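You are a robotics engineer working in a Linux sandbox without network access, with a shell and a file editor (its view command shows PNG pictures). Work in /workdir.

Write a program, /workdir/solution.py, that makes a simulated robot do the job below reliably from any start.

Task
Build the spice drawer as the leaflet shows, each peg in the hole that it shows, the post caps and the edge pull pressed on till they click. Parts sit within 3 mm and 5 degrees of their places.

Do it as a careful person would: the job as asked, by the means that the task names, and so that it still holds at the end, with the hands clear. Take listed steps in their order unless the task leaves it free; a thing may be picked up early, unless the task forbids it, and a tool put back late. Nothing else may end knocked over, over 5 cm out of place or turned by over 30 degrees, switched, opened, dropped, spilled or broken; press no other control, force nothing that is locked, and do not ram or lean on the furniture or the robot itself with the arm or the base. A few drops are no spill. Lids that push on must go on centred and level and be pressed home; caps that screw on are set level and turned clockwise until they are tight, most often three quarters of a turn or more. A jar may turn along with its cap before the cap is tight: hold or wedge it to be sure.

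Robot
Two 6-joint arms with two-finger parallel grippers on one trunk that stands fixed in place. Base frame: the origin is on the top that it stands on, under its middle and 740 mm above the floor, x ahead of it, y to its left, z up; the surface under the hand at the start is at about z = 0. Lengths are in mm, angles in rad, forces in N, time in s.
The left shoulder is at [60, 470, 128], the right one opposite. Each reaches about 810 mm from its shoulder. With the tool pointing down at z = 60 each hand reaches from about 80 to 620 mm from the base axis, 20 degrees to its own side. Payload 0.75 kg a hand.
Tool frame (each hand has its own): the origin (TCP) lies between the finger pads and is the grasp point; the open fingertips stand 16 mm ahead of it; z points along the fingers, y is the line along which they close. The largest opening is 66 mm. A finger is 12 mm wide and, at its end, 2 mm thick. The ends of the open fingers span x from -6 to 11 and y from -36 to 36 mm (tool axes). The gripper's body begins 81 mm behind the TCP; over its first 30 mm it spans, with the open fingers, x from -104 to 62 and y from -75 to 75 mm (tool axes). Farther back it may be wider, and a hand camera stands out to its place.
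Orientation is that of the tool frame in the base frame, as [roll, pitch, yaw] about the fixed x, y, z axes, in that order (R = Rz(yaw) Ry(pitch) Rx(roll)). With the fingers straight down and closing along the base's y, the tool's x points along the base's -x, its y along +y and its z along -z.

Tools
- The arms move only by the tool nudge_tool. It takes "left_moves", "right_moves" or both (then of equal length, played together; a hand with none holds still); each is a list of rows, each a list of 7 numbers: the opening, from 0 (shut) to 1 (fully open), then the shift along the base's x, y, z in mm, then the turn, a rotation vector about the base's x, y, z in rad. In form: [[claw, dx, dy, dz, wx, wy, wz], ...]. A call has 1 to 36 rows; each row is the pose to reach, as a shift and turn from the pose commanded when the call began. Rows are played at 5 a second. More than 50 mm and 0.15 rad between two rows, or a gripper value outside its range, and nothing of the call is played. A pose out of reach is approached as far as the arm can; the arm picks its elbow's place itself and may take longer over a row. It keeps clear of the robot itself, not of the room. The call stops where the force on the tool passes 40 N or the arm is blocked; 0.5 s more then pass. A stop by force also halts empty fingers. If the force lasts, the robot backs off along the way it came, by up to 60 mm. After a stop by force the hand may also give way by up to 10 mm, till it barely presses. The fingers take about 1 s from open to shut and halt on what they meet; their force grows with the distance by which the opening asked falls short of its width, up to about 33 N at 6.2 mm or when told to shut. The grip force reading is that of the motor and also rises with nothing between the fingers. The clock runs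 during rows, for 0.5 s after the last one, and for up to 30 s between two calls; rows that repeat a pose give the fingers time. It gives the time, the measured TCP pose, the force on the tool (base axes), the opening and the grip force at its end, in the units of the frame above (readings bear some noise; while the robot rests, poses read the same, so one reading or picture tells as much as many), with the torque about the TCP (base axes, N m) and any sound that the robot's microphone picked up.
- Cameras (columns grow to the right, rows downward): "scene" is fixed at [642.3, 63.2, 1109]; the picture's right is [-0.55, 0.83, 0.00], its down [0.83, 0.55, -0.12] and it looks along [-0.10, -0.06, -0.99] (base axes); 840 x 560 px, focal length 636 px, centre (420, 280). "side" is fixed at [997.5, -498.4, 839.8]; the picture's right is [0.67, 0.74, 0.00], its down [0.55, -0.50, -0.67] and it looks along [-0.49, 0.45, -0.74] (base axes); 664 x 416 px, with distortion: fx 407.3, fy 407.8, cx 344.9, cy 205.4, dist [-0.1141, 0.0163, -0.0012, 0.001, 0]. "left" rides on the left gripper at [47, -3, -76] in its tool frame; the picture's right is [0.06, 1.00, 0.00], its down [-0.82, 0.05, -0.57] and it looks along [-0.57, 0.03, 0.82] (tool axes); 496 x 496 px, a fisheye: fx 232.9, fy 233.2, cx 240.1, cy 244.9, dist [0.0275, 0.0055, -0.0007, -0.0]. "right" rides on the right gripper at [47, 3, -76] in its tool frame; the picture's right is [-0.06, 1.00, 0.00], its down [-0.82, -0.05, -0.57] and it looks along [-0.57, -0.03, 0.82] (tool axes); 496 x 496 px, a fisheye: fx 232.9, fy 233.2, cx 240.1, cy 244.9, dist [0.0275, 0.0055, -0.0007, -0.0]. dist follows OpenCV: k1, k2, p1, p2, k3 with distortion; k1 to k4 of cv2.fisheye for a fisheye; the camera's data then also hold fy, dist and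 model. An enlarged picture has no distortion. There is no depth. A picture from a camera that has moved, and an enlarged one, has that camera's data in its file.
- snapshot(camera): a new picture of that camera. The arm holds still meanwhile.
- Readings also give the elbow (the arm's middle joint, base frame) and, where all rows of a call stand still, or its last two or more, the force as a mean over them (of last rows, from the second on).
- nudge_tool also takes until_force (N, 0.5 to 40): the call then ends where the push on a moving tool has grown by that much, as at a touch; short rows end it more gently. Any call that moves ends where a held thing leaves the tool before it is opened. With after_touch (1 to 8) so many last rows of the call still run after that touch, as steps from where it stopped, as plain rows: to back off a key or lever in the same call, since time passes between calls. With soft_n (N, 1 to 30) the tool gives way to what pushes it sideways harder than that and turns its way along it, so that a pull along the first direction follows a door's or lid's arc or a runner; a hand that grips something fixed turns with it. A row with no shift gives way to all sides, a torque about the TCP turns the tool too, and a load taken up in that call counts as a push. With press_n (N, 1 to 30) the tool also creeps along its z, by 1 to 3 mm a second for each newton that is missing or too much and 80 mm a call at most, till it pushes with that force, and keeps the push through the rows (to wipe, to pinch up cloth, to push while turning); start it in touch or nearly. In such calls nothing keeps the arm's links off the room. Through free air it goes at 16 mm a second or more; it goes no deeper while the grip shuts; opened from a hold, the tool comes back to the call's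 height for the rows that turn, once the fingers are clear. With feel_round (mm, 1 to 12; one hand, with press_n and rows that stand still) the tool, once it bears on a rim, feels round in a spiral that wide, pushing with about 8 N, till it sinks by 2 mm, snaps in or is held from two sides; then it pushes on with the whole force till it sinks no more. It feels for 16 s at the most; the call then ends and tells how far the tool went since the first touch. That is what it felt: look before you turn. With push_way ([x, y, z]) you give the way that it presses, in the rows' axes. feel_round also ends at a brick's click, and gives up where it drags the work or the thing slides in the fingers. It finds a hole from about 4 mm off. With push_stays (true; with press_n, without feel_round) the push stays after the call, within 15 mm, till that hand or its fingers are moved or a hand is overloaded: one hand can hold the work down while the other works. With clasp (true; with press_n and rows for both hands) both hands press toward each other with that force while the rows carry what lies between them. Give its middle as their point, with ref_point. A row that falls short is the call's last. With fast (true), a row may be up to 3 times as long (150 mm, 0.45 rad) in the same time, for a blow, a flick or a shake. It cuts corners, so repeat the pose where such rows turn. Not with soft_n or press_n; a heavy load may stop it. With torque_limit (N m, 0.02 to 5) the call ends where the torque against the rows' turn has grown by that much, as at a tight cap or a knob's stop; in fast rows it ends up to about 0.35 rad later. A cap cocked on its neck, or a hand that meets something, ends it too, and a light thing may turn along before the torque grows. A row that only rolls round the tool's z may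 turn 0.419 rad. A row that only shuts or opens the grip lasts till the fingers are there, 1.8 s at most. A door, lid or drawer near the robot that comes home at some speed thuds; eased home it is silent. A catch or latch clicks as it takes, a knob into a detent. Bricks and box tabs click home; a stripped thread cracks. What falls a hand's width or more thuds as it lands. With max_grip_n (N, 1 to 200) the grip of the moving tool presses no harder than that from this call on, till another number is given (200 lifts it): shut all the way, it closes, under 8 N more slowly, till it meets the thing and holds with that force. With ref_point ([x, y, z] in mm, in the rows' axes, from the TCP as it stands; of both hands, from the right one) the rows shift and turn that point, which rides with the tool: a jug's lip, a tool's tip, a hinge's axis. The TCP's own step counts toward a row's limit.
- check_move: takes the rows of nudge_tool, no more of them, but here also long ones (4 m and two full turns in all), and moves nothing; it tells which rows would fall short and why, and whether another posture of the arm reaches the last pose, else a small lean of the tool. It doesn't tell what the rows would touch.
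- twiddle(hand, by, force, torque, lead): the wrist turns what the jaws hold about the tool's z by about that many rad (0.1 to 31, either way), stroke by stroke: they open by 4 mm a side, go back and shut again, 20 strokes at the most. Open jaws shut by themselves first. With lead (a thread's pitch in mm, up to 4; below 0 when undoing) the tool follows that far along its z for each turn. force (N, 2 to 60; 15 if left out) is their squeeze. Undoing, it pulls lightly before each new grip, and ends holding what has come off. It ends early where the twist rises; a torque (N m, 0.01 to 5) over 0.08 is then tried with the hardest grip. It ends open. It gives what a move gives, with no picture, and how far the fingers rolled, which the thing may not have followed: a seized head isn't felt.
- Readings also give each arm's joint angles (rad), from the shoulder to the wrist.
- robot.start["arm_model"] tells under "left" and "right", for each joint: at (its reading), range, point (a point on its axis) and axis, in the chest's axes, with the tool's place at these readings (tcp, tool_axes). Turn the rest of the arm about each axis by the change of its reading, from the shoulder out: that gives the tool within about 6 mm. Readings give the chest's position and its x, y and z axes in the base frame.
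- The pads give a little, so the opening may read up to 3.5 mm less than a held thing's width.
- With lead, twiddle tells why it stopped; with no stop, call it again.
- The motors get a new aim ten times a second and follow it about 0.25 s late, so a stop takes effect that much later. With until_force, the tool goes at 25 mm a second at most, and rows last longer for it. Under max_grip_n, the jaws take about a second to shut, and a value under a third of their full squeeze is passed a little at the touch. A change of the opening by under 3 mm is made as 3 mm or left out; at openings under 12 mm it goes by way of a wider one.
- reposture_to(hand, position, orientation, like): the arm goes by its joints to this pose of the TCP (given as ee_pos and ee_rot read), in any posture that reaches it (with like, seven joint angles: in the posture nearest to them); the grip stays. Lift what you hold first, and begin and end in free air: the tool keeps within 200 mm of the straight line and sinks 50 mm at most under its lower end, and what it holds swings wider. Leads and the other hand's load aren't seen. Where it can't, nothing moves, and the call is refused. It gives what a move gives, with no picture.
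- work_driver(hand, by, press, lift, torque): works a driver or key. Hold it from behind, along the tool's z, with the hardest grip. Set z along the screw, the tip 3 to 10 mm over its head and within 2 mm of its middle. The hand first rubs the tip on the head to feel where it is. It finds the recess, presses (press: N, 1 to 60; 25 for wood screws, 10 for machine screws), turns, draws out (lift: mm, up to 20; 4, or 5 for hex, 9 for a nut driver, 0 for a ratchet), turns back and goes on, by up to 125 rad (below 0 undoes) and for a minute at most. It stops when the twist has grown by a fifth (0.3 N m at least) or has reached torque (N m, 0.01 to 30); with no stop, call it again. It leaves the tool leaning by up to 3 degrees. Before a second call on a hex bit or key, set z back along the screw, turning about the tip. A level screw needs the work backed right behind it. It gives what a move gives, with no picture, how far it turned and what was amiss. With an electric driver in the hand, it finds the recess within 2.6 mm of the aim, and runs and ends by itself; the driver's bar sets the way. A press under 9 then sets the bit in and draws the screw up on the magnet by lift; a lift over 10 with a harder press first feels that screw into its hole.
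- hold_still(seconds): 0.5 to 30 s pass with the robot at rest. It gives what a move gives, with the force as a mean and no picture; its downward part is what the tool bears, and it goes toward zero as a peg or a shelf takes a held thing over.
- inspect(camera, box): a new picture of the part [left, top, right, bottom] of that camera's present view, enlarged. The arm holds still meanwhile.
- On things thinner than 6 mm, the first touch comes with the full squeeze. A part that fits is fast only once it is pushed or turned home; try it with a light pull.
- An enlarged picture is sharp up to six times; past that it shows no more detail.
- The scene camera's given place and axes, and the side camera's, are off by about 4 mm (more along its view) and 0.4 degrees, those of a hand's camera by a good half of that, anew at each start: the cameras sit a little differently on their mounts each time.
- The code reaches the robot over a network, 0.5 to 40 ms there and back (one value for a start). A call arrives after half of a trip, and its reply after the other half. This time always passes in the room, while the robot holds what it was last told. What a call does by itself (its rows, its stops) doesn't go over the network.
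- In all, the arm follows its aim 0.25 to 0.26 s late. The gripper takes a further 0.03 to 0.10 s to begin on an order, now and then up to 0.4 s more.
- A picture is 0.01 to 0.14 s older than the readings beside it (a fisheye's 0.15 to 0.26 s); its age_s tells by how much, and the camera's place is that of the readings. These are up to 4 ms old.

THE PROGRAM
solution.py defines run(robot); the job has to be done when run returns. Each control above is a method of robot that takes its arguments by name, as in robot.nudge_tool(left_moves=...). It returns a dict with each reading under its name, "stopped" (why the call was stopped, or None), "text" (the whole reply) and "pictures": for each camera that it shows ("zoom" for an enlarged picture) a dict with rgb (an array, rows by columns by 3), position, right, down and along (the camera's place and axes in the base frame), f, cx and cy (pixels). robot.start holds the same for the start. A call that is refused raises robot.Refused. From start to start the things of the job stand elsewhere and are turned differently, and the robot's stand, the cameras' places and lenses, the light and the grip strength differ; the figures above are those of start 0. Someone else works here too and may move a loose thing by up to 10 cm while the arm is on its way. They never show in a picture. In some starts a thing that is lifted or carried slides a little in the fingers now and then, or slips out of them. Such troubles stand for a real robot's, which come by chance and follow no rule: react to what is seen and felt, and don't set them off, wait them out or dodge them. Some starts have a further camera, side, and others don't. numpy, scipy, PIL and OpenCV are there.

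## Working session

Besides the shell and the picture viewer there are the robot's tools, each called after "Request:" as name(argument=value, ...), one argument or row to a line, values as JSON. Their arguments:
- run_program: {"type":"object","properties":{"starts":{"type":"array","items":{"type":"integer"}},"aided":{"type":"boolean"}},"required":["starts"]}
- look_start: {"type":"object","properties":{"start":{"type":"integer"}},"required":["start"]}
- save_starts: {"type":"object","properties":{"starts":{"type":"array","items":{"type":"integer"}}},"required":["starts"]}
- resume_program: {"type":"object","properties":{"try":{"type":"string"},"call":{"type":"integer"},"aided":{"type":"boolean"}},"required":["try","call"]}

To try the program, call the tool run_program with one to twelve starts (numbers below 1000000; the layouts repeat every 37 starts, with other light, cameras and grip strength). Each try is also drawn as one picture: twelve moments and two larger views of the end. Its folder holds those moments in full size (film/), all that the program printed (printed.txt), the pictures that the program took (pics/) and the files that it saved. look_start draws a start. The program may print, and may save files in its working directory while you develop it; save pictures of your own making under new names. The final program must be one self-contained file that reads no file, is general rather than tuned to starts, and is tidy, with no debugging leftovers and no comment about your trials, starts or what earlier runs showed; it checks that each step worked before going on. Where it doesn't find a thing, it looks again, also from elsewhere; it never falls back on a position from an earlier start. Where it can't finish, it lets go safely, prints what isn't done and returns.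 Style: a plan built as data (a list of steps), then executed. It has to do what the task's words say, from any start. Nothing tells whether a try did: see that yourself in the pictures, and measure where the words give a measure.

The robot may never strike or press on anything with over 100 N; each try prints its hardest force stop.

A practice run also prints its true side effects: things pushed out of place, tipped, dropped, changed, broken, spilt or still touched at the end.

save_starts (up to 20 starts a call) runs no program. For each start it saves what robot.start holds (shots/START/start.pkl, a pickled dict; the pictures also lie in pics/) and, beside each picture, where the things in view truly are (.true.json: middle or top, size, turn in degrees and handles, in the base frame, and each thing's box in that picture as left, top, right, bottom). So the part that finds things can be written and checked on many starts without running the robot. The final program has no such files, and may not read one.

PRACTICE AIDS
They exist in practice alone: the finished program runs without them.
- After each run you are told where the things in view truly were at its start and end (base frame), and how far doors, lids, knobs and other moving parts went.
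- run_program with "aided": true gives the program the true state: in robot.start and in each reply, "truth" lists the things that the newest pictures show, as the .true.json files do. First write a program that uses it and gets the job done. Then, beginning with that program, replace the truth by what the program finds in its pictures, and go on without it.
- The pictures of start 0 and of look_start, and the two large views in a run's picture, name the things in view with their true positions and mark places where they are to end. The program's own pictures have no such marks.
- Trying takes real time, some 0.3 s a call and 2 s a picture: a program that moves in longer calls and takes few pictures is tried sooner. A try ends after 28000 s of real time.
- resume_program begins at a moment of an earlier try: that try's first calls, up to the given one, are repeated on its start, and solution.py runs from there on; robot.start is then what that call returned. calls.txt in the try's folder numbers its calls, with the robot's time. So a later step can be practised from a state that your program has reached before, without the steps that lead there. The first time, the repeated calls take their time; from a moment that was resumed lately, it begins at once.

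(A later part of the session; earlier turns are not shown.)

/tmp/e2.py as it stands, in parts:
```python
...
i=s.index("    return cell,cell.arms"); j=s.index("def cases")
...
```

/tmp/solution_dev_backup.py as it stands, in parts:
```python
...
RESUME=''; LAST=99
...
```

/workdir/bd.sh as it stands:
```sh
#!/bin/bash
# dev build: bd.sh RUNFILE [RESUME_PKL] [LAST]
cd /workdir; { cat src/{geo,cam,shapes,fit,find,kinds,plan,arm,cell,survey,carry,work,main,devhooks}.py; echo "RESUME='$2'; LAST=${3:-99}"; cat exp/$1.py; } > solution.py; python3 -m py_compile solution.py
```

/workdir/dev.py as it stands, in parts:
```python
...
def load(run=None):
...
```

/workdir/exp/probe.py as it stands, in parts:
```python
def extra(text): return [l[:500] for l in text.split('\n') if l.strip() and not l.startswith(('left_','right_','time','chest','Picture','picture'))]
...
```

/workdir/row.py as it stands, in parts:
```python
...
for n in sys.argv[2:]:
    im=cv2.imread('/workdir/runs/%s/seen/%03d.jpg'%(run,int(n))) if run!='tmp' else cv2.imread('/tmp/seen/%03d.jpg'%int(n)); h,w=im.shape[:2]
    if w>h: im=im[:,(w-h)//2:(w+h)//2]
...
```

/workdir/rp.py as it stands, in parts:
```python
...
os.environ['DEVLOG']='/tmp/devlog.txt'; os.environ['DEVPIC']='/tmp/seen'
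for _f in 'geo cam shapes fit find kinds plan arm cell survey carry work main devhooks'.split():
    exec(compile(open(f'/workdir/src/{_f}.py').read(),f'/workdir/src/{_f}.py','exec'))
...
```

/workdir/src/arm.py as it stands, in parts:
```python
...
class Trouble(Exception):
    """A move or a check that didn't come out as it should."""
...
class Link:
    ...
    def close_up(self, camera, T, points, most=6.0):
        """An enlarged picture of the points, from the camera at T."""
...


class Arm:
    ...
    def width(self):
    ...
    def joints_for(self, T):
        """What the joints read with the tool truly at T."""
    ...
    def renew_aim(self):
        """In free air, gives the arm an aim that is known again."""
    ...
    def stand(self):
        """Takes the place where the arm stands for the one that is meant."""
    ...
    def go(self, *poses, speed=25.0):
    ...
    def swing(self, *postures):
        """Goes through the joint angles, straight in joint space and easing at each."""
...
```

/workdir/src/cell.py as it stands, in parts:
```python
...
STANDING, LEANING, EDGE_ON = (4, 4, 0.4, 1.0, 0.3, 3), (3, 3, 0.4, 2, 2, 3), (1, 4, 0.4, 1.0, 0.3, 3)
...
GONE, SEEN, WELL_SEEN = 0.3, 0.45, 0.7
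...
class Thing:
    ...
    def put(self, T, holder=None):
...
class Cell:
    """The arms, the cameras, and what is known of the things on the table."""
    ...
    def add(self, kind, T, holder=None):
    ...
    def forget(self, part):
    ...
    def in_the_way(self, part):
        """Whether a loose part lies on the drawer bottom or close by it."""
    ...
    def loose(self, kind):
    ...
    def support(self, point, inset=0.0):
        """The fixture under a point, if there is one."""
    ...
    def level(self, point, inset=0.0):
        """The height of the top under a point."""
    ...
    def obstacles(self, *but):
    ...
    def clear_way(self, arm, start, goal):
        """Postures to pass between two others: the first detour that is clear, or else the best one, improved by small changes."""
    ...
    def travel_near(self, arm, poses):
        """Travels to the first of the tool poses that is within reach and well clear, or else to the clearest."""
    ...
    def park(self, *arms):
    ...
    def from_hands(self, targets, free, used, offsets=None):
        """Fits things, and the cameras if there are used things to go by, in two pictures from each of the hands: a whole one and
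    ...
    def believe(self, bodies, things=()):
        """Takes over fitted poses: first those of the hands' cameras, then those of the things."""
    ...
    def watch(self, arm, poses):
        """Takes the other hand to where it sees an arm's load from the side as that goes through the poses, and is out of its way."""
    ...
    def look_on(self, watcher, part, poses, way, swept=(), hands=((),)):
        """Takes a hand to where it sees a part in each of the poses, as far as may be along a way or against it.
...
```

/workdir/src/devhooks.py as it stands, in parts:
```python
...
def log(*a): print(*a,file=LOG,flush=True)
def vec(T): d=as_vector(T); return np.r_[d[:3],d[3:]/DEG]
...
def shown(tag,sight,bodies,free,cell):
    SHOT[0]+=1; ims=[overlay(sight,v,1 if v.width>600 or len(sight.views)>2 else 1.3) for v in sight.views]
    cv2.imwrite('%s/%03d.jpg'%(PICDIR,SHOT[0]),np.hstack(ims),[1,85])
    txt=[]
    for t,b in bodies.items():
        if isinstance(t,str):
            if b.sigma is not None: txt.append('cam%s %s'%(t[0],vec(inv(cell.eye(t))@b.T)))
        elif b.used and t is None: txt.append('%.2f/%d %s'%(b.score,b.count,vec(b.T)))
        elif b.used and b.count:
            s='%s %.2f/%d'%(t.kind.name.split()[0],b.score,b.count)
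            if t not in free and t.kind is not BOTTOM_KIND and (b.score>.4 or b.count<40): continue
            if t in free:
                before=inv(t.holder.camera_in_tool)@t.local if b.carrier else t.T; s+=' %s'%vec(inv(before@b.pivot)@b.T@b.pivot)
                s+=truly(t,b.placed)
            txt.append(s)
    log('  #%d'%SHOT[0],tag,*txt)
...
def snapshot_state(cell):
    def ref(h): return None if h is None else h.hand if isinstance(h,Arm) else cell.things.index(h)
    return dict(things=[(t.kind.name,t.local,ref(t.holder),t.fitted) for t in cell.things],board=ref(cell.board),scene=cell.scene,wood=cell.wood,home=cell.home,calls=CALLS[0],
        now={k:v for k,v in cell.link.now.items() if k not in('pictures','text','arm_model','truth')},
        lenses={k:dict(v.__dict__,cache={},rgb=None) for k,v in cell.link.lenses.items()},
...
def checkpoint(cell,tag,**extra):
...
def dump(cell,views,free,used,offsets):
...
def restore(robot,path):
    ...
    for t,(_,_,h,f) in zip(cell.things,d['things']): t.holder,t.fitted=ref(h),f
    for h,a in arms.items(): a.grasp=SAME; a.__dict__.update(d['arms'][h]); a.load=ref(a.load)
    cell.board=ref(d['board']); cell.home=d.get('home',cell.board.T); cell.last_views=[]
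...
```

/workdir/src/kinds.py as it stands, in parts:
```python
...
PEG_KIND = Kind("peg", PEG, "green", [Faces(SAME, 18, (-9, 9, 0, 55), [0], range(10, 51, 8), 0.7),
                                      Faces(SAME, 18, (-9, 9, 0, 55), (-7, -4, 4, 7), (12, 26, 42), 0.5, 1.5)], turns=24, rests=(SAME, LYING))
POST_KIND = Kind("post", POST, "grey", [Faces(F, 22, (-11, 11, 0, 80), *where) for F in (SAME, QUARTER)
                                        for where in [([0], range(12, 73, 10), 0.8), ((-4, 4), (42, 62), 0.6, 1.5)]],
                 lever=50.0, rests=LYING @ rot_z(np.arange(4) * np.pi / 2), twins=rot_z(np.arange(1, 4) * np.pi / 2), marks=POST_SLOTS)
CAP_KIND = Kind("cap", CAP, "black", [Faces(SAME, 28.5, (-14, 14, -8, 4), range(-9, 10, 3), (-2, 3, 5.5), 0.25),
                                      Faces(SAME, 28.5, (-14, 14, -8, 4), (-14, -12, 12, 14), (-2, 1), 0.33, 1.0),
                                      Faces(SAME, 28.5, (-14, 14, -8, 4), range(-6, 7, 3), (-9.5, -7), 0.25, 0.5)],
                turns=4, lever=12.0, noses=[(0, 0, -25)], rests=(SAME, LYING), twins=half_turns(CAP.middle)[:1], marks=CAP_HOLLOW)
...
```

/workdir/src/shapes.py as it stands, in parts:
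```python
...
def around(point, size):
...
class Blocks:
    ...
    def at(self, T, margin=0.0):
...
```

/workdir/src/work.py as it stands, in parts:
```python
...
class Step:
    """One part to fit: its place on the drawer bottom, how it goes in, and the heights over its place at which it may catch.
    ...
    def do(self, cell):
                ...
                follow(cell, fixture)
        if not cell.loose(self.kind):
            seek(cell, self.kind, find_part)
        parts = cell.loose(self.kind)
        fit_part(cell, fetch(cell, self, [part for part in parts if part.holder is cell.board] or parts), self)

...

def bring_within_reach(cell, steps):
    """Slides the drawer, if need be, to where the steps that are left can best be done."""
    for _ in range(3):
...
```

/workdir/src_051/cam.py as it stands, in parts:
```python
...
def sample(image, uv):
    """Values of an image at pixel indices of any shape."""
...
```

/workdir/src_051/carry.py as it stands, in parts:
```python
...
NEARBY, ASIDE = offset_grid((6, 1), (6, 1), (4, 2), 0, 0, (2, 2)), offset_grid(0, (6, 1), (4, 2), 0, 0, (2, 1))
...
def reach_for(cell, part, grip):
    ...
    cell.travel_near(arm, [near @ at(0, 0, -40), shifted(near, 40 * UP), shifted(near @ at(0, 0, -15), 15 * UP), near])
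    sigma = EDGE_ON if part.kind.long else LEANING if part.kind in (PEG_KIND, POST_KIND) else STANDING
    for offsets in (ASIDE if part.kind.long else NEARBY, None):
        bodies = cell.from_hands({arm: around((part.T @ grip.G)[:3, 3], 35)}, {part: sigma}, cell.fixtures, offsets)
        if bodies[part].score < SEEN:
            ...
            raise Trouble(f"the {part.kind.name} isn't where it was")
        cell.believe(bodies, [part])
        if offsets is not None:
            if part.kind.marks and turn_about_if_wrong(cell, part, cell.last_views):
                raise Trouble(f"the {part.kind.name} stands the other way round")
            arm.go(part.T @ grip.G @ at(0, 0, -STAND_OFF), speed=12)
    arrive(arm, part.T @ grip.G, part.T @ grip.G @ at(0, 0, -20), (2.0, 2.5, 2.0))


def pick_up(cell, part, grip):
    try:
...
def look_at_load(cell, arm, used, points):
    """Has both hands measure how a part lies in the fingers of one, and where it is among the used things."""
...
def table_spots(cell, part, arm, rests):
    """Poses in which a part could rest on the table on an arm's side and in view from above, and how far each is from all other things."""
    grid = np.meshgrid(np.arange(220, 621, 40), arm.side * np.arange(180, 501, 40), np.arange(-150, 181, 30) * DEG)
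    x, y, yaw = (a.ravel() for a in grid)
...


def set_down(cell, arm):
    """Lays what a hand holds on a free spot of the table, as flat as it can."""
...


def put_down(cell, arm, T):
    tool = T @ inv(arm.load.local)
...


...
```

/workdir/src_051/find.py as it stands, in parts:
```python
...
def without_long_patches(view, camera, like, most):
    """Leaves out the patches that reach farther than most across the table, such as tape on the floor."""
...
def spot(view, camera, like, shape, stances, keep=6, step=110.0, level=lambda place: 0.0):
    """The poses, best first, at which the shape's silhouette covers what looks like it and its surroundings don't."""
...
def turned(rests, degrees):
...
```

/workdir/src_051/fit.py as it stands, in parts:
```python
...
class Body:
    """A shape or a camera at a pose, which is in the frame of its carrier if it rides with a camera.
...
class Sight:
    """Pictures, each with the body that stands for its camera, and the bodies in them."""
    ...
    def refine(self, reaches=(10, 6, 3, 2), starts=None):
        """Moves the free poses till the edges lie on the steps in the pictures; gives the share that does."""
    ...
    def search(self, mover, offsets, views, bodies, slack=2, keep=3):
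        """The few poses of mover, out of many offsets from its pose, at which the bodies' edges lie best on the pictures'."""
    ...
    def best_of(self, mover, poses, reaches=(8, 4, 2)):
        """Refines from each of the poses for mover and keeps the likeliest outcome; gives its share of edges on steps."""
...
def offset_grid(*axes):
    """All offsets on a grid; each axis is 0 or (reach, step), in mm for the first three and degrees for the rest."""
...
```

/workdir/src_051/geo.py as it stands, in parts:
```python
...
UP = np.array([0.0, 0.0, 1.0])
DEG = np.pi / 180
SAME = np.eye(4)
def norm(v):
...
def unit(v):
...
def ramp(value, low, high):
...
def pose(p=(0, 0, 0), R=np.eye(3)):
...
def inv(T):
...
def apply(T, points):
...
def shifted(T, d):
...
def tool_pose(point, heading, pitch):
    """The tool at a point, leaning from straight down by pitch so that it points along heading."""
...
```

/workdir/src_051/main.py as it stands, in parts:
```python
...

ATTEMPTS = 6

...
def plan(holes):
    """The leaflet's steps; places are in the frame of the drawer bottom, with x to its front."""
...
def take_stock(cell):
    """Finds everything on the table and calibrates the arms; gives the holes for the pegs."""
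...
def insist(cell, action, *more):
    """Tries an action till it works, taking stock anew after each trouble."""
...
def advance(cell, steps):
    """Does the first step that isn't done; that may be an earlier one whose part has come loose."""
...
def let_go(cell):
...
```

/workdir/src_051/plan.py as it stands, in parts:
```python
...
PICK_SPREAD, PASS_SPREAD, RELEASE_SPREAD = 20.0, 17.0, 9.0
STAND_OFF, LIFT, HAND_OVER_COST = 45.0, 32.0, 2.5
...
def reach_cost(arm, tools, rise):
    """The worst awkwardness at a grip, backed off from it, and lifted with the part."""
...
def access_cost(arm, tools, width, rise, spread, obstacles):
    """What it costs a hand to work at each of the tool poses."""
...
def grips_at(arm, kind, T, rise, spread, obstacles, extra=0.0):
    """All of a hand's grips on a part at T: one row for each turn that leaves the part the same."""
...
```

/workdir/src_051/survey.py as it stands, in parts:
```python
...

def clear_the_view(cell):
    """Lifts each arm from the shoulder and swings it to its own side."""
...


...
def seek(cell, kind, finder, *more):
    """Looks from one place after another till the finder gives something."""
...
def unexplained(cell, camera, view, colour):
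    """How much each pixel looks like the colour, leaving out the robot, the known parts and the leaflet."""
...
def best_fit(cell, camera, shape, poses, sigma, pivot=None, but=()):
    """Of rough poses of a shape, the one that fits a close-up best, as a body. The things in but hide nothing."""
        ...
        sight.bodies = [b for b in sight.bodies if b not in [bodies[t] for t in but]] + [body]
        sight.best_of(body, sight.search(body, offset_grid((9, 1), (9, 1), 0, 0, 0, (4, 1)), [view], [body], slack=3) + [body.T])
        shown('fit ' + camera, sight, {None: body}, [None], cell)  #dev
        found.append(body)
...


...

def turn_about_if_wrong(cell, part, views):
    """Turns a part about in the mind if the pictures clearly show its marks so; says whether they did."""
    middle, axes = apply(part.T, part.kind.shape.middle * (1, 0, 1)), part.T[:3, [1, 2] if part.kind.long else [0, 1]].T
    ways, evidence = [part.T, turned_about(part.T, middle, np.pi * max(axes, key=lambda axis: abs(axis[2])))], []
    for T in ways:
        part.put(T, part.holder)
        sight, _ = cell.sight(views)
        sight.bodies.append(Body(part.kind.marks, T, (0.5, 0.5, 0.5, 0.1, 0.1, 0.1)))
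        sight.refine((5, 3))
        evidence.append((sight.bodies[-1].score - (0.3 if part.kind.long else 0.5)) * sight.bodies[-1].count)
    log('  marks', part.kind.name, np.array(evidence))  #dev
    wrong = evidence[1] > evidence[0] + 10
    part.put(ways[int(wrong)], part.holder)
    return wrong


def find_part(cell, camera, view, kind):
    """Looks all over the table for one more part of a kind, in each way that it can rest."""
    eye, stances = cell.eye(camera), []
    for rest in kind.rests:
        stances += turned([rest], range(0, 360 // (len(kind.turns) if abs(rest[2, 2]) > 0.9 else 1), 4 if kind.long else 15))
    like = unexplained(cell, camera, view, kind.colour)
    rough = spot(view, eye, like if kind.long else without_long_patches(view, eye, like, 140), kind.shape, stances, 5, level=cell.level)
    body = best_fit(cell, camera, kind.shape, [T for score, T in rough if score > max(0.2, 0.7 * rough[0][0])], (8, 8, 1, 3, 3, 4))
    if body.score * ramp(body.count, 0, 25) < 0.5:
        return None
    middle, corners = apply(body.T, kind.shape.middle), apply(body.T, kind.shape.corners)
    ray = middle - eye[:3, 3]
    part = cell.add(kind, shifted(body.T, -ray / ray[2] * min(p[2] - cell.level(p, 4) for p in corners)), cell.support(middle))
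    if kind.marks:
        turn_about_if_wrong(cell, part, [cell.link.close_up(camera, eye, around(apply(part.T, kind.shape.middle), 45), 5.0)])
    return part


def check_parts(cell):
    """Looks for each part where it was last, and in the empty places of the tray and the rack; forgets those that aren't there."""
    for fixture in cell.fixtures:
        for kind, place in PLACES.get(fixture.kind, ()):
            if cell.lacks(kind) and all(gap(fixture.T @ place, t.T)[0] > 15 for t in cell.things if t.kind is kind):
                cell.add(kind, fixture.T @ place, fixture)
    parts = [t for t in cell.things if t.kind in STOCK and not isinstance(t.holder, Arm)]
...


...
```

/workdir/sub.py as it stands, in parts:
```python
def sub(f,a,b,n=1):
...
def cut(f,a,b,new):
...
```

View /workdir/v/a.jpg

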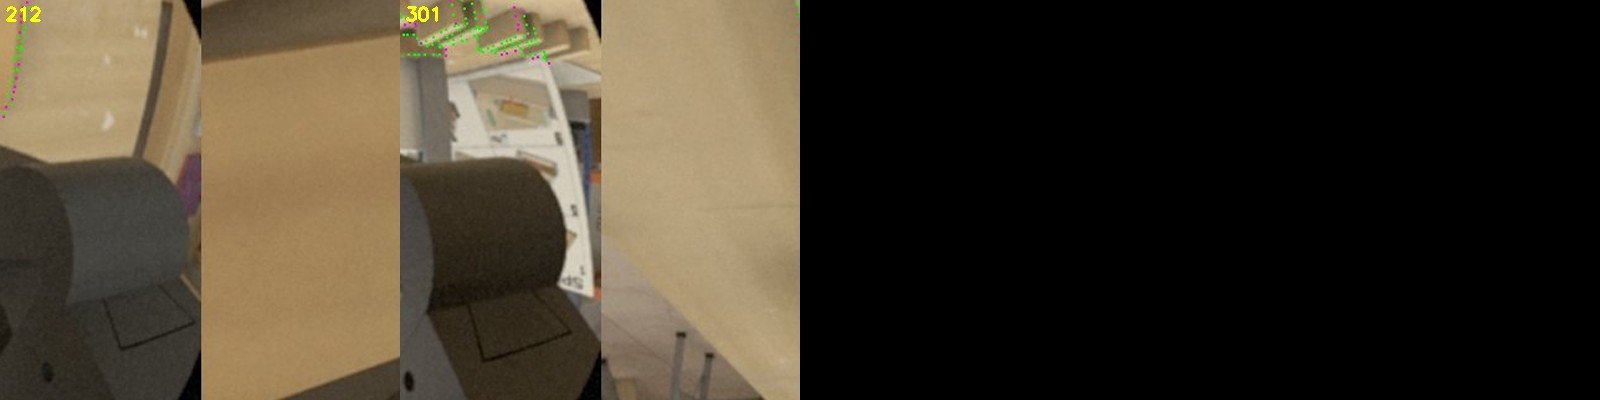

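```bash
cd /workdir && cat > vv.py <<'EOF'
import sys,cv2,numpy as np
# vv.py RUN n... : whole overlays stacked, width limited
run=sys.argv[1]; ims=[]; W=int(sys.argv[2]) 
for n in sys.argv[3:]:
    r,n=(n.split(':') if ':' in n else (run,n))
    im=cv2.imread('/workdir/runs/%s/seen/%03d.jpg'%(r,int(n))) if r!='tmp' else cv2.imread('/tmp/seen/%03d.jpg'%int(n)); h,w=im.shape[:2]
    im=cv2.resize(im,(int(w*W/h),W),interpolation=cv2.INTER_AREA); cv2.putText(im,n,(5,20),0,.6,(0,255,255),2); ims.append(im)
rows=[[]]
for im in ims:
    if rows[-1] and sum(i.shape[1] for i in rows[-1])+im.shape[1]>1700: rows.append([])
    rows[-1].append(im)
rows=[np.hstack(r) for r in rows]; w=max(r.shape[1] for r in rows)
cv2.imwrite('/workdir/v/a.jpg',np.vstack([np.pad(r,((0,0),(0,w-r.shape[1]),(0,0))) for r in rows]),[1,90])
EOF
./py vv.py 051_start77 400 212 301 226 221
```

```text
(no output)
```

View /workdir/v/a.jpg

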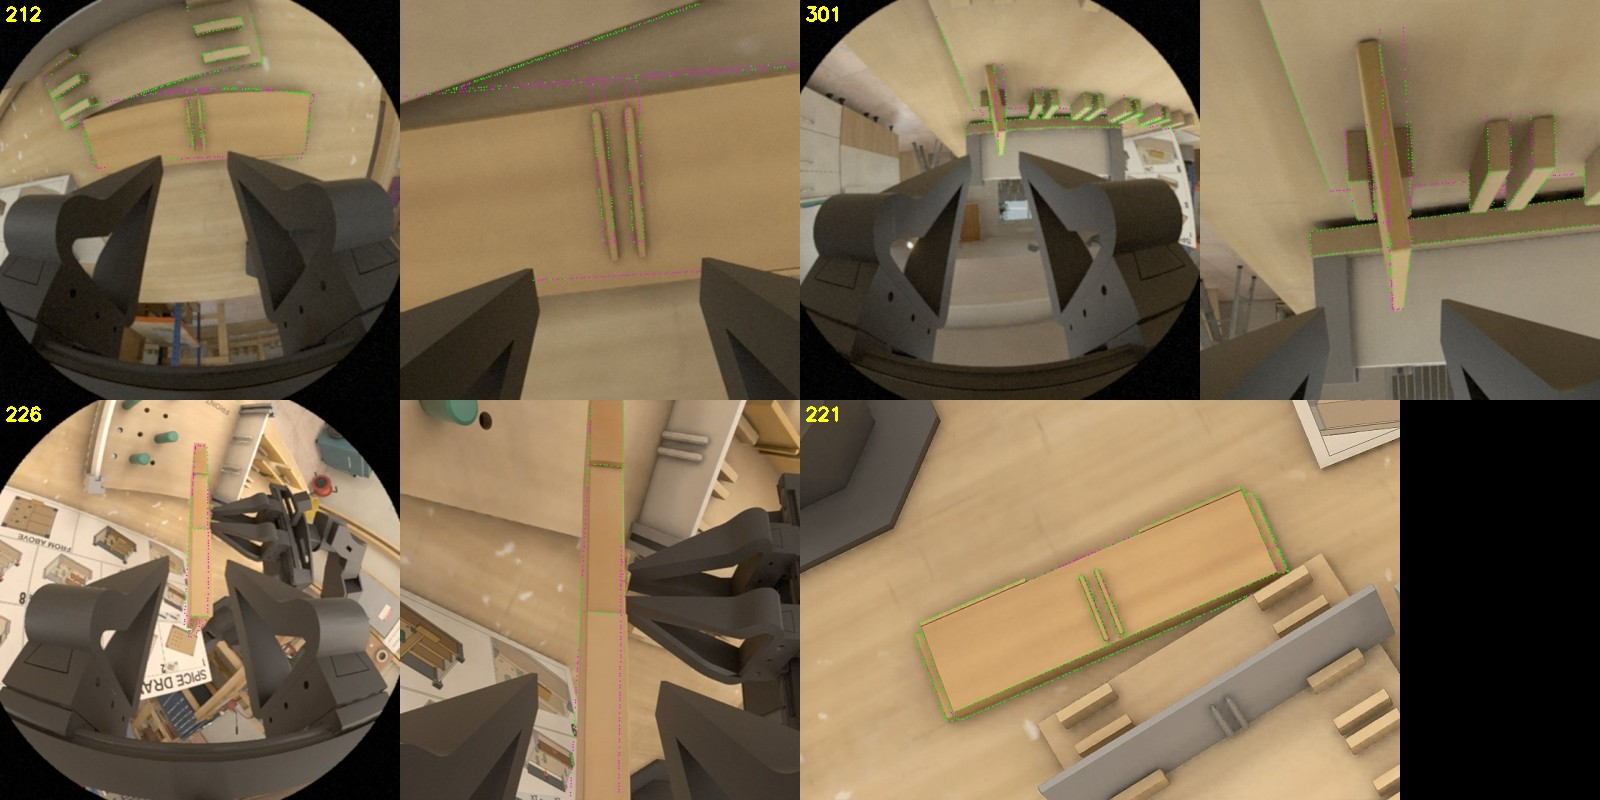

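```bash
cd /workdir && cat sub.py && cat > /tmp/e1.py <<'EOF'
from sub import *
sub('carry','np.arange(220, 621, 40)','np.arange(260, 621, 40)')
cut('survey','def turn_about_if_wrong','def check_parts','''def turn_about_if_wrong(cell, part, views):
    """Turns a part about in the mind if the pictures clearly show its marks so; gives that turn, or None."""
    T, turns, evidence = part.T, [SAME, *part.kind.twins], []
    for turn in turns:
        part.put(T @ turn, part.holder)
        sight, bodies = cell.sight(views)
        marks = Body(part.kind.marks, bodies[part].T, (0.5, 0.5, 0.5, 0.1, 0.1, 0.1), carrier=bodies[part].carrier)
        sight.bodies.append(marks)
        sight.refine((5, 3))
        evidence.append((marks.score - (0.3 if part.kind.long else 0.5)) * marks.count)
    log('  marks', part.kind.name, np.array(evidence))  #dev
    best = np.argmax(evidence) if max(evidence) > evidence[0] + 10 else 0
    part.put(T @ turns[best], part.holder)
    return turns[best] if best else None


def find_part(cell, camera, view, kind, least=0.5):
    """Looks all over the table for one more part of a kind, in each way that it can rest."""
    eye, like, rough = cell.eye(camera), unexplained(cell, camera, view, kind.colour), []
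    like = like if kind.long else without_long_patches(view, eye, like, 140)
    for rest in kind.rests[:1 if kind is POST_KIND else None]:
        stances = turned([rest], range(0, 360 // (len(kind.turns) if abs(rest[2, 2]) > 0.9 else 1), 4 if kind.long else 15))
        rough += [(score, T) for score, T in spot(view, eye, like, kind.shape, stances, 5, level=cell.level) if on_table(T)]
    rough = sorted(rough, key=lambda found: -found[0])[:8]
    sigma = (8, 8, 1, 3, 3, min(45, 1300 / kind.size.max()))
    body = best_fit(cell, camera, kind.shape, [T for score, T in rough if score > max(0.2, 0.7 * rough[0][0])], sigma)
    if body.score * ramp(body.count, 0, 25) < least:
        return None
    middle, corners = apply(body.T, kind.shape.middle), apply(body.T, kind.shape.corners)
    ray = middle - eye[:3, 3]
    part = cell.add(kind, shifted(body.T, -ray / ray[2] * min(p[2] - cell.level(p, 4) for p in corners)), cell.support(middle))
    part.strayed, part.glimpse = True, (cell.link.close_up(camera, eye, around(middle, kind.size.max() / 2 + 25), 5.0), eye)
    if kind.marks:
        turn_about_if_wrong(cell, part, part.glimpse[:1])
    return part


def size_up(cell, part):
    """Has a hand look at a part that has strayed. With the first glimpse, that tells how high it lies and how it leans."""
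    (first, eye), part.glimpse = part.glimpse, None
    kind, middle = part.kind, apply(part.T, part.kind.shape.middle)
    arm = min(cell.arms, key=lambda arm: norm(arm.shoulder - middle))
    cell.look_on(arm, part, part.T[None], unit(np.cross(UP, part.T[:3, kind.size.argmax()]) + 1e-3 * (middle - arm.shoulder)))
    cell.believe(cell.from_hands({arm: np.vstack([t.corners for t in cell.fixtures])}, {}, cell.fixtures))
    second = cell.link.close_up(arm.hand, arm.camera, around(middle + 15 * UP, kind.size.max() / 2 + 30), 3.0)
    dump(cell, [first, second], {part: eye}, (), None)  #dev
    body = lean_and_height(cell, part, {first: Body(None, eye), second: Body(None, arm.camera, (1, 1, 1, 0.3, 0.3, 0.3))})
    if body.score < 0.55:
        cell.forget(part)
    elif np.abs(apply(body.T, kind.shape.corners) - part.corners).max() > 4:
        part.put(body.T, cell.support(apply(body.T, kind.shape.middle)))
    cell.park(arm)
    return part in cell.things


def lean_and_height(cell, part, views):
    """Fits a part in two views, starting from a pose that is right only as the first one shows it."""
    shape, poses = part.kind.shape, [part.T]
    ray = unit(apply(part.T, shape.middle) - next(iter(views.values())).T[:3, 3])
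    along_ray = tool_pose(apply(part.T, shape.middle), np.arctan2(ray[1], ray[0]), np.arccos(-ray[2]))
    body = Body(shape, part.T, (10, 10, 30, 30, 30, 10), pivot=inv(part.T) @ along_ray)
    sight = Sight(views, [Body(t.kind.shape, t.T, used=False) for t in cell.things if t is not part] + [body])
    reach = np.r_[6, 6, 40, np.array([45, 45, 8]) * DEG]
    for share, count, slack, keep in ((1, 80000, 5, 6), (0.3, 8000, 3, 1)):
        starts, poses = poses, []
        for body.T in starts:
            offsets = cell.random.triangular(-1, 0, 1, (count, 6)) * reach * share - (0, 0, 20 * (share == 1), 0, 0, 0)
            poses += sight.search(body, offsets, list(views), [body], slack, keep)
    body.T = part.T
    sight.best_of(body, poses + [part.T])
    shown('size up', sight, {part: body}, [part], cell)  #dev
    return body


''')
sub('survey','''def clear_the_view''','''def on_table(T):
    return T[0, 3] < 735 and abs(T[1, 3]) < 595


def clear_the_view''')
sub('survey','''        sight.best_of(body, sight.search(body, offset_grid((9, 1), (9, 1), 0, 0, 0, (4, 1)), [view], [body], slack=3) + [body.T])
''','''        offsets = offset_grid((9, 1), (9, 1), 0, 0, 0, (sigma[5], max(1, sigma[5] / 9)))
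        sight.best_of(body, sight.search(body, offsets, [view], [body], slack=3) + [body.T])
''')
sub('survey','''def check_parts''','''def retrieve(cell, camera, view, kind):
    """Finds a lost part; a faint likeness will do if a second look bears it out."""
    part = find_part(cell, camera, view, kind, GONE)
    return part if part and size_up(cell, part) else None


def check_parts''')
sub('work','''        if not cell.loose(self.kind):
            seek(cell, self.kind, find_part)
''','''        for part in [part for part in cell.things if part.glimpse and (part.kind is self.kind or cell.in_the_way(part))]:
            size_up(cell, part)
        if not cell.loose(self.kind):
            seek(cell, self.kind, retrieve)
''')
sub('carry','''    sigma = EDGE_ON if part.kind.long else LEANING if part.kind in (PEG_KIND, POST_KIND) else STANDING
    for offsets in (ASIDE if part.kind.long else NEARBY, None):
''','''    edge_on = part.kind.long and part.T[2, 2] > 0.9
    sigma = EDGE_ON if edge_on else LEANING if part.kind in (PEG_KIND, POST_KIND) else STANDING
    for offsets in (ASIDE if edge_on else NEARBY, None):
''')
sub('carry','''            if part.kind.marks and turn_about_if_wrong(cell, part, cell.last_views):
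                raise Trouble(f"the {part.kind.name} stands the other way round")
''','''            if part.strayed and part.kind.marks and turn_about_if_wrong(cell, part, cell.last_views) is not None:
                raise Trouble(f"the {part.kind.name} lies the other way round")
''')
sub('carry','''    cell.believe(bodies, [part])


def hold_out''','''    cell.believe(bodies, [part])
    if part.strayed and part.kind.marks:
        part.strayed, turn = False, turn_about_if_wrong(cell, part, cell.last_views)
        if turn is not None:
            arm.grasp = inv(turn) @ arm.grasp
            raise Trouble(f"the {part.kind.name} is the other way round in the fingers")


def hold_out''')
cut('carry','def set_down','def put_down','''def resting_place(cell, arm, part, G, width):
    """The best pose on a free spot of the table for a part held by a grip, and a cost: the more, the less flat it then lies."""
    rests = part.kind.rests + [pose(R=part.T[:3, :3])]
    poses, room = table_spots(cell, part, arm, rests)
    cost = 1e3 * (room < 15) - room / 30 + np.linspace(0, 3 * len(rests), len(poses)) + np.minimum(reach_cost(arm, poses @ G, LIFT), 1e3)
    poses, cost = poses[np.argsort(cost)[::4][:150]], np.sort(cost)[::4][:150]
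    cost += np.minimum(access_cost(arm, poses @ G, width, LIFT, RELEASE_SPREAD, cell.obstacles(part)), 1e3)
    return poses[cost.argmin()], cost.min()


def set_down(cell, arm):
    put_down(cell, arm, resting_place(cell, arm, arm.load, inv(arm.load.local), arm.load_width)[0])


def lay_aside(cell, part):
    """Picks up a part by any grip that there is room for, and lays it where and how it is easier to take."""
    ways = []
    for arm in cell.arms:
        grips = grips_at(arm, part.kind, part.T, LIFT, PICK_SPREAD, cell.obstacles(part))
        grips = grips[np.isfinite(grips.cost)].sample(16)
        ways += [(grips.cost[i] + resting_place(cell, arm, part, grips.G[i], grips.width[i])[1], grips[i]) for i in range(len(grips.G))]
    log('  lay aside', part.kind.name, len(ways), min([way[0] for way in ways], default=np.inf))  #dev
    if ways:
        grip = min(ways, key=lambda way: way[0])[1]
        pick_up(cell, part, grip)
        set_down(cell, grip.arm)
        cell.park()


''')
sub('main','''        else:
            bring_within_reach''','''        else:
            for part in [part for part in cell.things if part.strayed and not part.fitted and part.kind is getattr(step, "kind", CAP_KIND)][:1]:
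                lay_aside(cell, part)
            bring_within_reach''')
sub('main','ATTEMPTS = 6','ATTEMPTS = 8')
sub('devhooks',"return dict(things=","return dict(strayed=[t.strayed for t in cell.things],things=")
sub('devhooks',"    for h,a in arms.items(): a.grasp","    for t,s in zip(cell.things,d.get('strayed',[])): t.strayed=s\n    for h,a in arms.items(): a.grasp")
EOF
./py /tmp/e1.py && grep -n "def tool_pose" -A8 src/geo.py && grep -n "def around" -A4 src/*.py && sed -n 71,84p src/cam.py && cat rp.py
```

```text
def sub(f,a,b,n=1):
    f='/workdir/src/'+f+'.py'; s=open(f).read(); assert a in s,(f,a); open(f,'w').write(s.replace(a,b) if n==0 else s.replace(a,b,n))
def cut(f,a,b,new):
    f='/workdir/src/'+f+'.py'; s=open(f).read(); i=s.index(a); j=s.index(b,i) if b else len(s); open(f,'w').write(s[:i]+new+s[j:])
110:def tool_pose(point, heading, pitch):
111-    """The tool at a point, leaning from straight down by pitch so that it points along heading."""
112-    return pose(point) @ rot_z(heading) @ rot_y(np.pi - np.asarray(pitch))
113-
114-
115-# ---------------------------------------------------------------- arm kinematics
116-
117-SIDE = {"left": 1, "right": -1}
118-SHOULDER = {hand: np.array([60.0, 470.0 * side, 128.0]) for hand, side in SIDE.items()}
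src/shapes.py:17:def around(point, size):
src/shapes.py-18-    return np.asarray(point) + corners_of(square(size, -size, size))
src/shapes.py-19-
src/shapes.py-20-
src/shapes.py-21-class Blocks:
    def on_level(self, camera, uv, z):
        """The point at height z that a pixel shows."""
        ray = camera[:3, :3] @ self.rays(uv)
        return camera[:3, 3] + ray * (z - camera[2, 3]) / min(ray[2], -1e-6)

    def box_round(self, camera, points, most=6.0):
        """The box to enlarge so as to see the points."""
        uv = self.project(apply(inv(camera), points))
        size = np.array([self.width, self.height], float)
        half = size / 2 * np.clip(1.15 * (np.ptp(uv, axis=0) / size).max(), 1 / most, 1)
        middle = np.clip((uv.min(0) + uv.max(0)) / 2, half, size - half)
        return np.r_[middle - half, middle + half]


"""offline replay of from_hand dumps"""
import os,sys,glob,hashlib,pickle,json
os.environ['DEVLOG']='/tmp/devlog.txt'; os.environ['DEVPIC']='/tmp/seen'
for _f in 'geo cam shapes fit find kinds plan arm cell survey carry work main devhooks'.split():
    exec(compile(open(f'/workdir/src/{_f}.py').read(),f'/workdir/src/{_f}.py','exec'))
np.set_printoptions(precision=1, suppress=True, linewidth=200)
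def pic_index(run):
    f=run+'/index.pkl'
    if not os.path.exists(f):
        pickle.dump({hashlib.md5(np.ascontiguousarray(cv2.imread(p)[...,::-1]).tobytes()).hexdigest():p for p in glob.glob(run+'/pics/*.png')},open(f,'wb'))
    return pickle.load(open(f,'rb'))
def case(run,n):
    run=glob.glob('/workdir/runs/%s*'%run)[0] if not os.path.isdir(run) else run
    cell,d=restore(None,'%s/seen/%03d.pkl'%(run,n)); ix=pic_index(run); views=[]
    for v in d['views']:
        w=View.__new__(View); w.camera=d.get('hand'); w.__dict__.update(v); w.rgb=np.ascontiguousarray(cv2.imread(ix[v['rgb']])[...,::-1]); views.append(w)
    T=cell.things
    cell.last_views=views
    return cell,list(zip(views[::2],views[1::2])),{T[i]:s for i,s in d['free'].items()},[T[i] for i in d['used']],globals().get(d.get('offsets'))
def cases(run): return sorted(int(os.path.basename(p)[:3]) for p in glob.glob('/workdir/runs/%s*/seen/*.pkl'%run))
def residuals(sight,body,view,reach=4):
    """edge points (body frame), outward-signed misses in mm, ok mask"""
    P,D=sight.outline(body,view,3); X,uv,n=sight.normals(body,view,P,D); pl,st=sight.steps(view,uv,n,reach)
    G=np.stack([((view.project(X+0.05*e)-uv)*n).sum(1)/0.05 for e in np.eye(3)],1)@sight.in_camera(body,view)[:3,:3]
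    return P,D,G,pl,st
```

```bash
cd /workdir && grep -h "left the\|slipped\|leaves" runs/*/log.txt | grep "   !" | cut -c1-200 | sort | uniq -c | sort -rn | head -8; grep -n "left the\|has left" runs/*/log.txt | cut -c1-60 | head -20; sed -n 150,262p src/arm.py
```

```text
      1    ! 91 nudge_tool ['heard: thud', 'stopped in row 11 (right hand): the held thing left the tool; the commanded pose is now the measured one']
      1    ! 70 nudge_tool ["left joints allow a turn about the tool's z of: [4.363, -1.745]", 'heard: thud', 'stopped in row 21 (left hand): the held thing left the tool; the commanded pose is now the measur
      1    ! 600 nudge_tool ["right joints allow a turn about the tool's z of: [3.142, -2.967]", 'stopped in row 13 (right hand): the held thing left the tool; the commanded pose is now the measured one']
      1    ! 584 nudge_tool ["left joints allow a turn about the tool's z of: [2.443, -3.491]", 'heard: thud', 'stopped in row 4 (left hand): the held thing left the tool; the commanded pose is now the measur
      1    ! 2062 nudge_tool ["right joints allow a turn about the tool's z of: [0.873, -5.061]", 'stopped in row 4 (right hand): the held thing left the tool; the commanded pose is now the measured one']
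      1    ! 2050 nudge_tool ["right joints allow a turn about the tool's z of: [0.873, -5.061]", 'heard: snap', 'stopped in row 4 (right hand): the held thing left the tool; the commanded pose is now the mea
      1    ! 1889 nudge_tool ["right joints allow a turn about the tool's z of: [0.873, -5.061]", 'stops so far: 4', 'stopped in row 4 (right hand): the held thing left the tool; the commanded pose is now the
      1    ! 1765 nudge_tool ['heard: snap', 'stopped in row 4 (right hand): the held thing left the tool; the commanded pose is now the measured one']
runs/036_start49/log.txt:448:   ! 584 nudge_tool ["left join
runs/036_start51/log.txt:60:   ! 70 nudge_tool ["left joints
runs/036_start51/log.txt:514:   ! 600 nudge_tool ["right joi
runs/038_start54/log.txt:1192:   ! 2062 nudge_tool ["right j
runs/038_start57/log.txt:1147:   ! 1889 nudge_tool ["right j
runs/038_start60/log.txt:1159:   ! 2050 nudge_tool ["right j
runs/038_start61/log.txt:625:   ! 1067 nudge_tool ["right jo
runs/041_start68/log.txt:846:   ! 1411 nudge_tool ['stopped 
runs/041_start68/log.txt:985:   ! 1626 nudge_tool ['stopped 
runs/041_start72/log.txt:68:   ! 91 nudge_tool ['heard: thud
runs/051_start79/log.txt:1094:   ! 1700 nudge_tool ['stopped
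runs/051_start87/log.txt:1039:   ! 1681 nudge_tool ['heard: 
runs/051_start88/log.txt:1042:   ! 1765 nudge_tool ['heard: 
    def lose_aim(self):
        """After a stop the robot takes the place where the arm stands for its aim."""
        self.aim, self.push, self.aim_known = self.read_joints(), np.zeros(6), False
        self.stand()

    def renew_aim(self):
        """In free air, gives the arm an aim that is known again."""
        if not self.aim_known:
            aim = self.read_joints() - self.slack(self.read_joints())[0]
            T = forward(self.base, aim)
            self.link.call("reposture_to", hand=self.hand, position=T[:3, 3].tolist(),
                           orientation=Rotation.from_matrix(T[:3, :3]).as_euler("xyz").tolist())
            self.aim, self.aim_known = aim, True
            self.stand()

    def play(self, aims):
        return play(self.link, {self: aims})

    def aims_along(self, path, forces=(0, 0, 0), point=(0, 0, 0)):
        """Aims that lead each joint along the path by as much as friction holds it back, with a point of the tool pushing, eased in."""
        aims, before = [], self.push
        for i, (q, force) in enumerate(zip(path, np.broadcast_to(forces, (len(path), 3)))):
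            sag, friction = self.slack(q)
            self.push = before + (self.levers(q, force, point) / self.STIFFNESS - before) * min(1, (i + 1) / min(4, len(path)))
            self.lead = np.clip(self.lead + 4 * (q - self.meant), -friction, friction)
            self.meant = q
            aims.append(np.clip(q + self.lead + self.push - sag, JOINT_LOW, JOINT_HIGH))
        return aims

    def line(self, poses, speed):
        """Joint angles, a row apart, along straight lines from where the arm is meant to be through the poses."""
        way = [self.bias @ self.modelled(self.meant, self.error)]
        for goal in poses:
            start = way[-1]
            distance, angle = gap(start, goal)
            count = int(max(1, np.ceil(distance / speed), np.ceil(angle / min(0.12, speed / 150))))
            way += [blend(start, goal, (i + 1) / count) for i in range(count)]
        return self.joints_for(np.array(way[1:]))

    def glide(self, path):
        """Follows joint angles through free air, and trims the sag by where the arm comes to rest."""
        aims = self.aims_along(path)
        if not self.play(aims + aims[-1:]):
            raise Trouble(f"a move of the {self.hand} arm was cut short ({self.link.now['stopped']})")
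        miss = self.read_joints() - self.meant
        missed(self, miss)  #dev
        shortfall = norm((jacobian(self.meant) @ miss)[:3])
        self.aim_known &= shortfall < 9
        if shortfall > 18:
            self.lose_aim()
            raise Trouble(f"the {self.hand} arm fell short")
        self.trim = 0.9 * self.trim + 0.2 * np.clip(miss, -0.01, 0.01)
        self.stand()

    def stand(self):
        """Takes the place where the arm stands for the one that is meant."""
        self.meant = self.read_joints()
        sag, friction = self.slack(self.meant)
        self.lead = np.clip(self.aim - self.push + sag - self.meant, -friction, friction)

    def go(self, *poses, speed=25.0):
        self.glide(self.line(poses, speed))

    def swing(self, *postures):
        """Goes through the joint angles, straight in joint space and easing at each."""
        path = [self.meant]
        for q in postures:
            count = int(np.abs((q - path[-1]) * [1, 1, 0.8, 0.6, 0.6, 0.6]).max() / 0.06) + 3
            path += list(path[-1] + (q - path[-1]) * (1 - np.cos(np.linspace(0, np.pi, count + 1)[1:, None])) / 2)
        self.glide(path[1:])

    def bear(self, poses, force, point, speed=3.0):
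        """Goes through poses with a point of the tool pushing by a force; says whether it ran to the end."""
        path = list(self.line(poses, speed))
        return self.play(self.aims_along(path + path[-1:] * max(1, 4 - len(path)), force, point))

    def give(self, point):
        """The matrix that tells how far a point of the tool gives to a force."""
        J = np.array([self.levers(self.meant, axis, point) for axis in np.eye(3)])
        return J / self.STIFFNESS @ J.T

    def slack_aims(self, weight=0.0):
        """Aims that take the strain off the arm where it stands, but for a weight with which it bears down."""
        self.stand()
        self.lead = np.zeros(6)
        return self.aims_along([self.meant] * 4, -UP * weight)

    def relax(self, weight=0.0):
        self.play(self.slack_aims(weight))

    def grip(self, width, rows=1):
        self.claw = min(1.0, width / 66)
        self.play([self.aim] * rows)


def play(link, aims):
    """Sends the arms' joint aims together, a row for each and more where they lie far apart; says whether all were played."""
    arms, steps = list(aims), []
    way = np.array([[arm.aim, *aims[arm]] for arm in arms]).transpose(1, 0, 2)
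    for last, aim in zip(way, way[1:]):
        distance, angle = np.max([gap(forward(arm.base, a), forward(arm.base, b)) for arm, a, b in zip(arms, last, aim)], 0)
        steps += list(np.linspace(last, aim, int(max(distance / 42, angle / 0.13)) + 2)[1:])
    for first in range(0, len(steps), 36):
        batch = dict(zip(arms, np.transpose(steps[first:first + 36], (1, 0, 2))))
        reply = link.call("nudge_tool", **{arm.hand + "_moves": arm.rows(batch[arm]) for arm in arms})
        for arm in arms:
            arm.aim = batch[arm][-1]
            arm.aim_known &= f"{arm.hand} hand out of reach" not in reply["text"]
            if reply["stopped"]:
                arm.lose_aim()
        if reply["stopped"]:
            return False
    return True
```

```bash
cd /workdir && cat > exp/inject.py <<'EOF'

_travel=Cell.travel; DROP=[None]; RNG=[None]
def _dropping(self,arm,goal):
    if arm.load and DROP[0] and DROP[0](self,arm):
        arm.renew_aim(); arm.stand(); arm.bias=SAME
        goal=goal if goal.ndim==1 else arm.joints_for(goal)
        stops=[arm.meant,*self.clear_way(arm,arm.meant,goal),goal]
        path=np.vstack([np.linspace(a,b,int(np.abs(b-a).max()/0.04)+2) for a,b in zip(stops,stops[1:])])
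        k=int(RNG[0].uniform(0.15,1)*(len(path)-1))
        arm.swing(*path[:k+1][4::12],path[k]); log('DROP',arm.load.kind.name,arm.hand,apply(arm.load.T,arm.load.kind.shape.middle),'call',CALLS[0])
        arm.grip(arm.load_width+10,rows=2); arm.go(shifted(arm.T,UP*5)); arm.grip(0,rows=2)
        raise Trouble('dropped on purpose')
    _travel(self,arm,goal)
Cell.travel=_dropping
EOF
cat exp/inject.py > exp/drop.py; cat >> exp/drop.py <<'EOF'
def recover(cell,step,real):
    if real: return advance(cell,[step])
    class S(Step):
        def do(self,cell):
            global fit_part
            keep=fit_part
            def fake(cell,arm,step):
                part=arm.load
                cell.travel_near(arm,[cell.board.T@step.place@at(0,0,h)@T@inv(part.local) for h in (110,) for T in step.kind.turns])
                cell.watch(arm,part.T[None]); look_at_load(cell,arm,(),part.corners); log('RECOVERED',part.kind.name,vec(part.local@arm.grasp))
                cell.park(arm.other); set_down(cell,arm); cell.park()
            fit_part=fake
            try: Step.do(self,cell)
            finally: fit_part=keep
    advance(cell,[S(step.kind,step.place,step.how,step.ledges,step.drop,step.dip)])
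def run(robot):
    try:
        if RESUME: cell,extra=restore(robot,RESUME); holes=extra['holes']
        else:
            cell=Cell(robot); holes=take_stock(cell); checkpoint(cell,'00',holes=holes,next=0)
        seed=int(abs(robot.start['left_ee_pos'][0]*10+robot.start['right_ee_pos'][1]*1000)); RNG[0]=rng=np.random.default_rng(seed)
        steps=plan(holes); out=[]
        for part in [t for t in cell.things if t.glimpse]: insist(cell,lambda cell: part.glimpse and size_up(cell,part))
        insist(cell,advance,steps[1:])
        picks=[rng.choice([2,6,7,8]),rng.choice([18,19,20,21,22,22]),rng.choice([11,12,13,14,15,16])]
        for n,i in enumerate(picks[:LAST]):
            step=steps[i]; log('STEP',i,step); left=[1]
            def once(cell,arm):
                if left[0] and (rng.random()<0.7 or not step.kind.long): left[0]=0; return True
            DROP[0]=once
            try: insist(cell,recover,step,i<10); out.append((step.kind.name,'ok' if not left[0] else 'nodrop'))
            except Trouble as t: out.append((step.kind.name,str(t))); let_go(cell)
            checkpoint(cell,'d%d'%n,holes=holes,next=0)
        print(out)
    except Exception: log(traceback.format_exc()); print(traceback.format_exc()[-300:])
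EOF
./bd.sh drop "" 1; ls runs/051_start81/*.pkl | head -3; grep "checkpoint 00" runs/051_start81/log.txt
```

```text
runs/051_start81/cp_00.pkl
runs/051_start81/cp_01.pkl
runs/051_start81/cp_02.pkl
== checkpoint 00 call 56 robot time 81.1 real 135 cpu 25
```

Request:
run_program(
  starts=[89],
  aided=true,
)

```text
start 89: the program ran to its end; ended at 105 s after 71 calls; force stops 0; side effects: none; picture: runs/055_start89/film.png
truly, at the start (base frame, mm): drawer bottom middle [450.0, -88.0, 11.0], turned 91.0 degrees; corner post middle [360.0, 144.0, 52.0], turned 90.0 degrees; corner post middle [360.0, 198.0, 52.0], turned 90.0 degrees; corner post middle [360.0, 252.0, 52.0], turned 90.0 degrees; corner post middle [360.0, 306.0, 52.0], turned 90.0 degrees; jar peg middle [622.0, 55.0, 34.0], turned -40.0 degrees; jar peg middle [430.0, 198.0, 41.0], turned 90.0 degrees; jar peg middle [430.0, 252.0, 41.0], turned 90.0 degrees; jar peg middle [226.0, 198.0, 34.0], turned -98.0 degrees; short divider middle [575.0, -460.0, 36.0], turned 90.0 degrees; short divider middle [575.0, -310.0, 36.0], turned 90.0 degrees; long divider middle [522.0, -385.0, 36.0], turned 90.0 degrees; plain side panel middle [475.0, -385.0, 44.0], turned 90.0 degrees; ribbed side panel middle [427.0, -385.0, 44.0], turned 90.0 degrees; back panel middle [377.0, -385.0, 44.0], turned 90.0 degrees; oak front panel middle [322.0, -385.0, 44.0], turned 90.0 degrees
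truly, at the end (base frame, mm): drawer bottom middle [450.0, -88.0, 11.0], turned 91.0 degrees; corner post middle [360.0, 144.0, 52.0], turned 90.0 degrees; corner post middle [360.0, 198.0, 52.0], turned 90.0 degrees; corner post middle [360.0, 252.0, 52.0], turned 90.0 degrees; corner post middle [360.0, 306.0, 52.0], turned 90.0 degrees; jar peg middle [622.0, 55.0, 34.0], turned -40.0 degrees; jar peg middle [430.0, 198.0, 41.0], turned 90.0 degrees; jar peg middle [430.0, 252.0, 41.0], turned 90.0 degrees; jar peg middle [226.0, 198.0, 34.0], turned -98.0 degrees; short divider middle [575.0, -460.0, 36.0], turned 90.0 degrees; short divider middle [575.0, -310.0, 36.0], turned 90.0 degrees; long divider middle [522.0, -385.0, 36.0], turned 90.0 degrees; plain side panel middle [475.0, -385.0, 44.0], turned 90.0 degrees; ribbed side panel middle [427.0, -385.0, 44.0], turned 90.0 degrees; back panel middle [377.0, -385.0, 44.0], turned 90.0 degrees; oak front panel middle [322.0, -385.0, 44.0], turned 90.0 degrees
te(arrs, 1, dtype=dtype, casting=casting)
           ~~~~~~~~~~~~~~~^^^^^^^^^^^^^^^^^^^^^^^^^^^^^^^^^^^^^^^
ValueError: all the input array dimensions except for the concatenation axis must match exactly, but along dimension 0, the array at index 0 has size 560 and the array at index 1 has size 645
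```

```bash
cd /workdir && cat > /tmp/e.py <<'EOF'
from sub import *
sub('devhooks',"    cv2.imwrite('%s/%03d.jpg'%(PICDIR,SHOT[0]),np.hstack(ims)","    ims=[np.pad(i,((0,max(j.shape[0] for j in ims)-i.shape[0]),(0,0),(0,0))) for i in ims]\n    cv2.imwrite('%s/%03d.jpg'%(PICDIR,SHOT[0]),np.hstack(ims)")
EOF
./py /tmp/e.py; grep -n "checkpoint" runs/055_start89/log.txt; ./bd.sh drop /workdir/runs/055_start89/cp_00.pkl 1; sed -i 's/t.strayed=s$/t.strayed=s/' src/devhooks.py; tail -30 runs/055_start89/log.txt | cut -c1-200 | head -14
```

```text
51:== checkpoint 00 call 66 robot time 96.0 real 121 cpu 27
  #30 fit scene 0.78/893 [446.8 -82.5  22.    0.    0.    1.7]
  follow drawer bottom 0.78 [-0. -0.  0.  0.  0.  0.] from home [-0. -0.  0.  0.  0. -0.]
  #31 fit scene 0.27/159 [228.9 590.9   8.9  90.   -0.1  -0.1]
  #32 fit scene 0.27/156 [233.2 544.1   8.8   0.2 126.9 127.5]
  #33 fit scene 0.74/114 [617.7  60.7  11.2   0.4   0.1   2.4]
== checkpoint 00 call 66 robot time 96.0 real 121 cpu 27
  watch 1.6 [-135.8   73.9   68. ] y [ 0.5 -0.8 -0.3]
  #34 hand l drawer 0.80/143 caml [ 0.4  0.8  0.4  0.2  0.4 -0. ]
Traceback (most recent call last):
  File "solution.py", line 2900, in run
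    for part in [t for t in cell.things if t.glimpse]: insist(cell,lambda cell: part.glimpse and size_up(cell,part))
                                                       ~~~~~~^^^^^^^^^^^^^^^^^^^^^^^^^^^^^^^^^^^^^^^^^^^^^^^^^^^^^^^
  File "solution.py", line 2734, in insist
    return action(cell, *more)
```

```bash
cd /workdir && ./bd.sh drop "" 3
```

```text
(no output)
```

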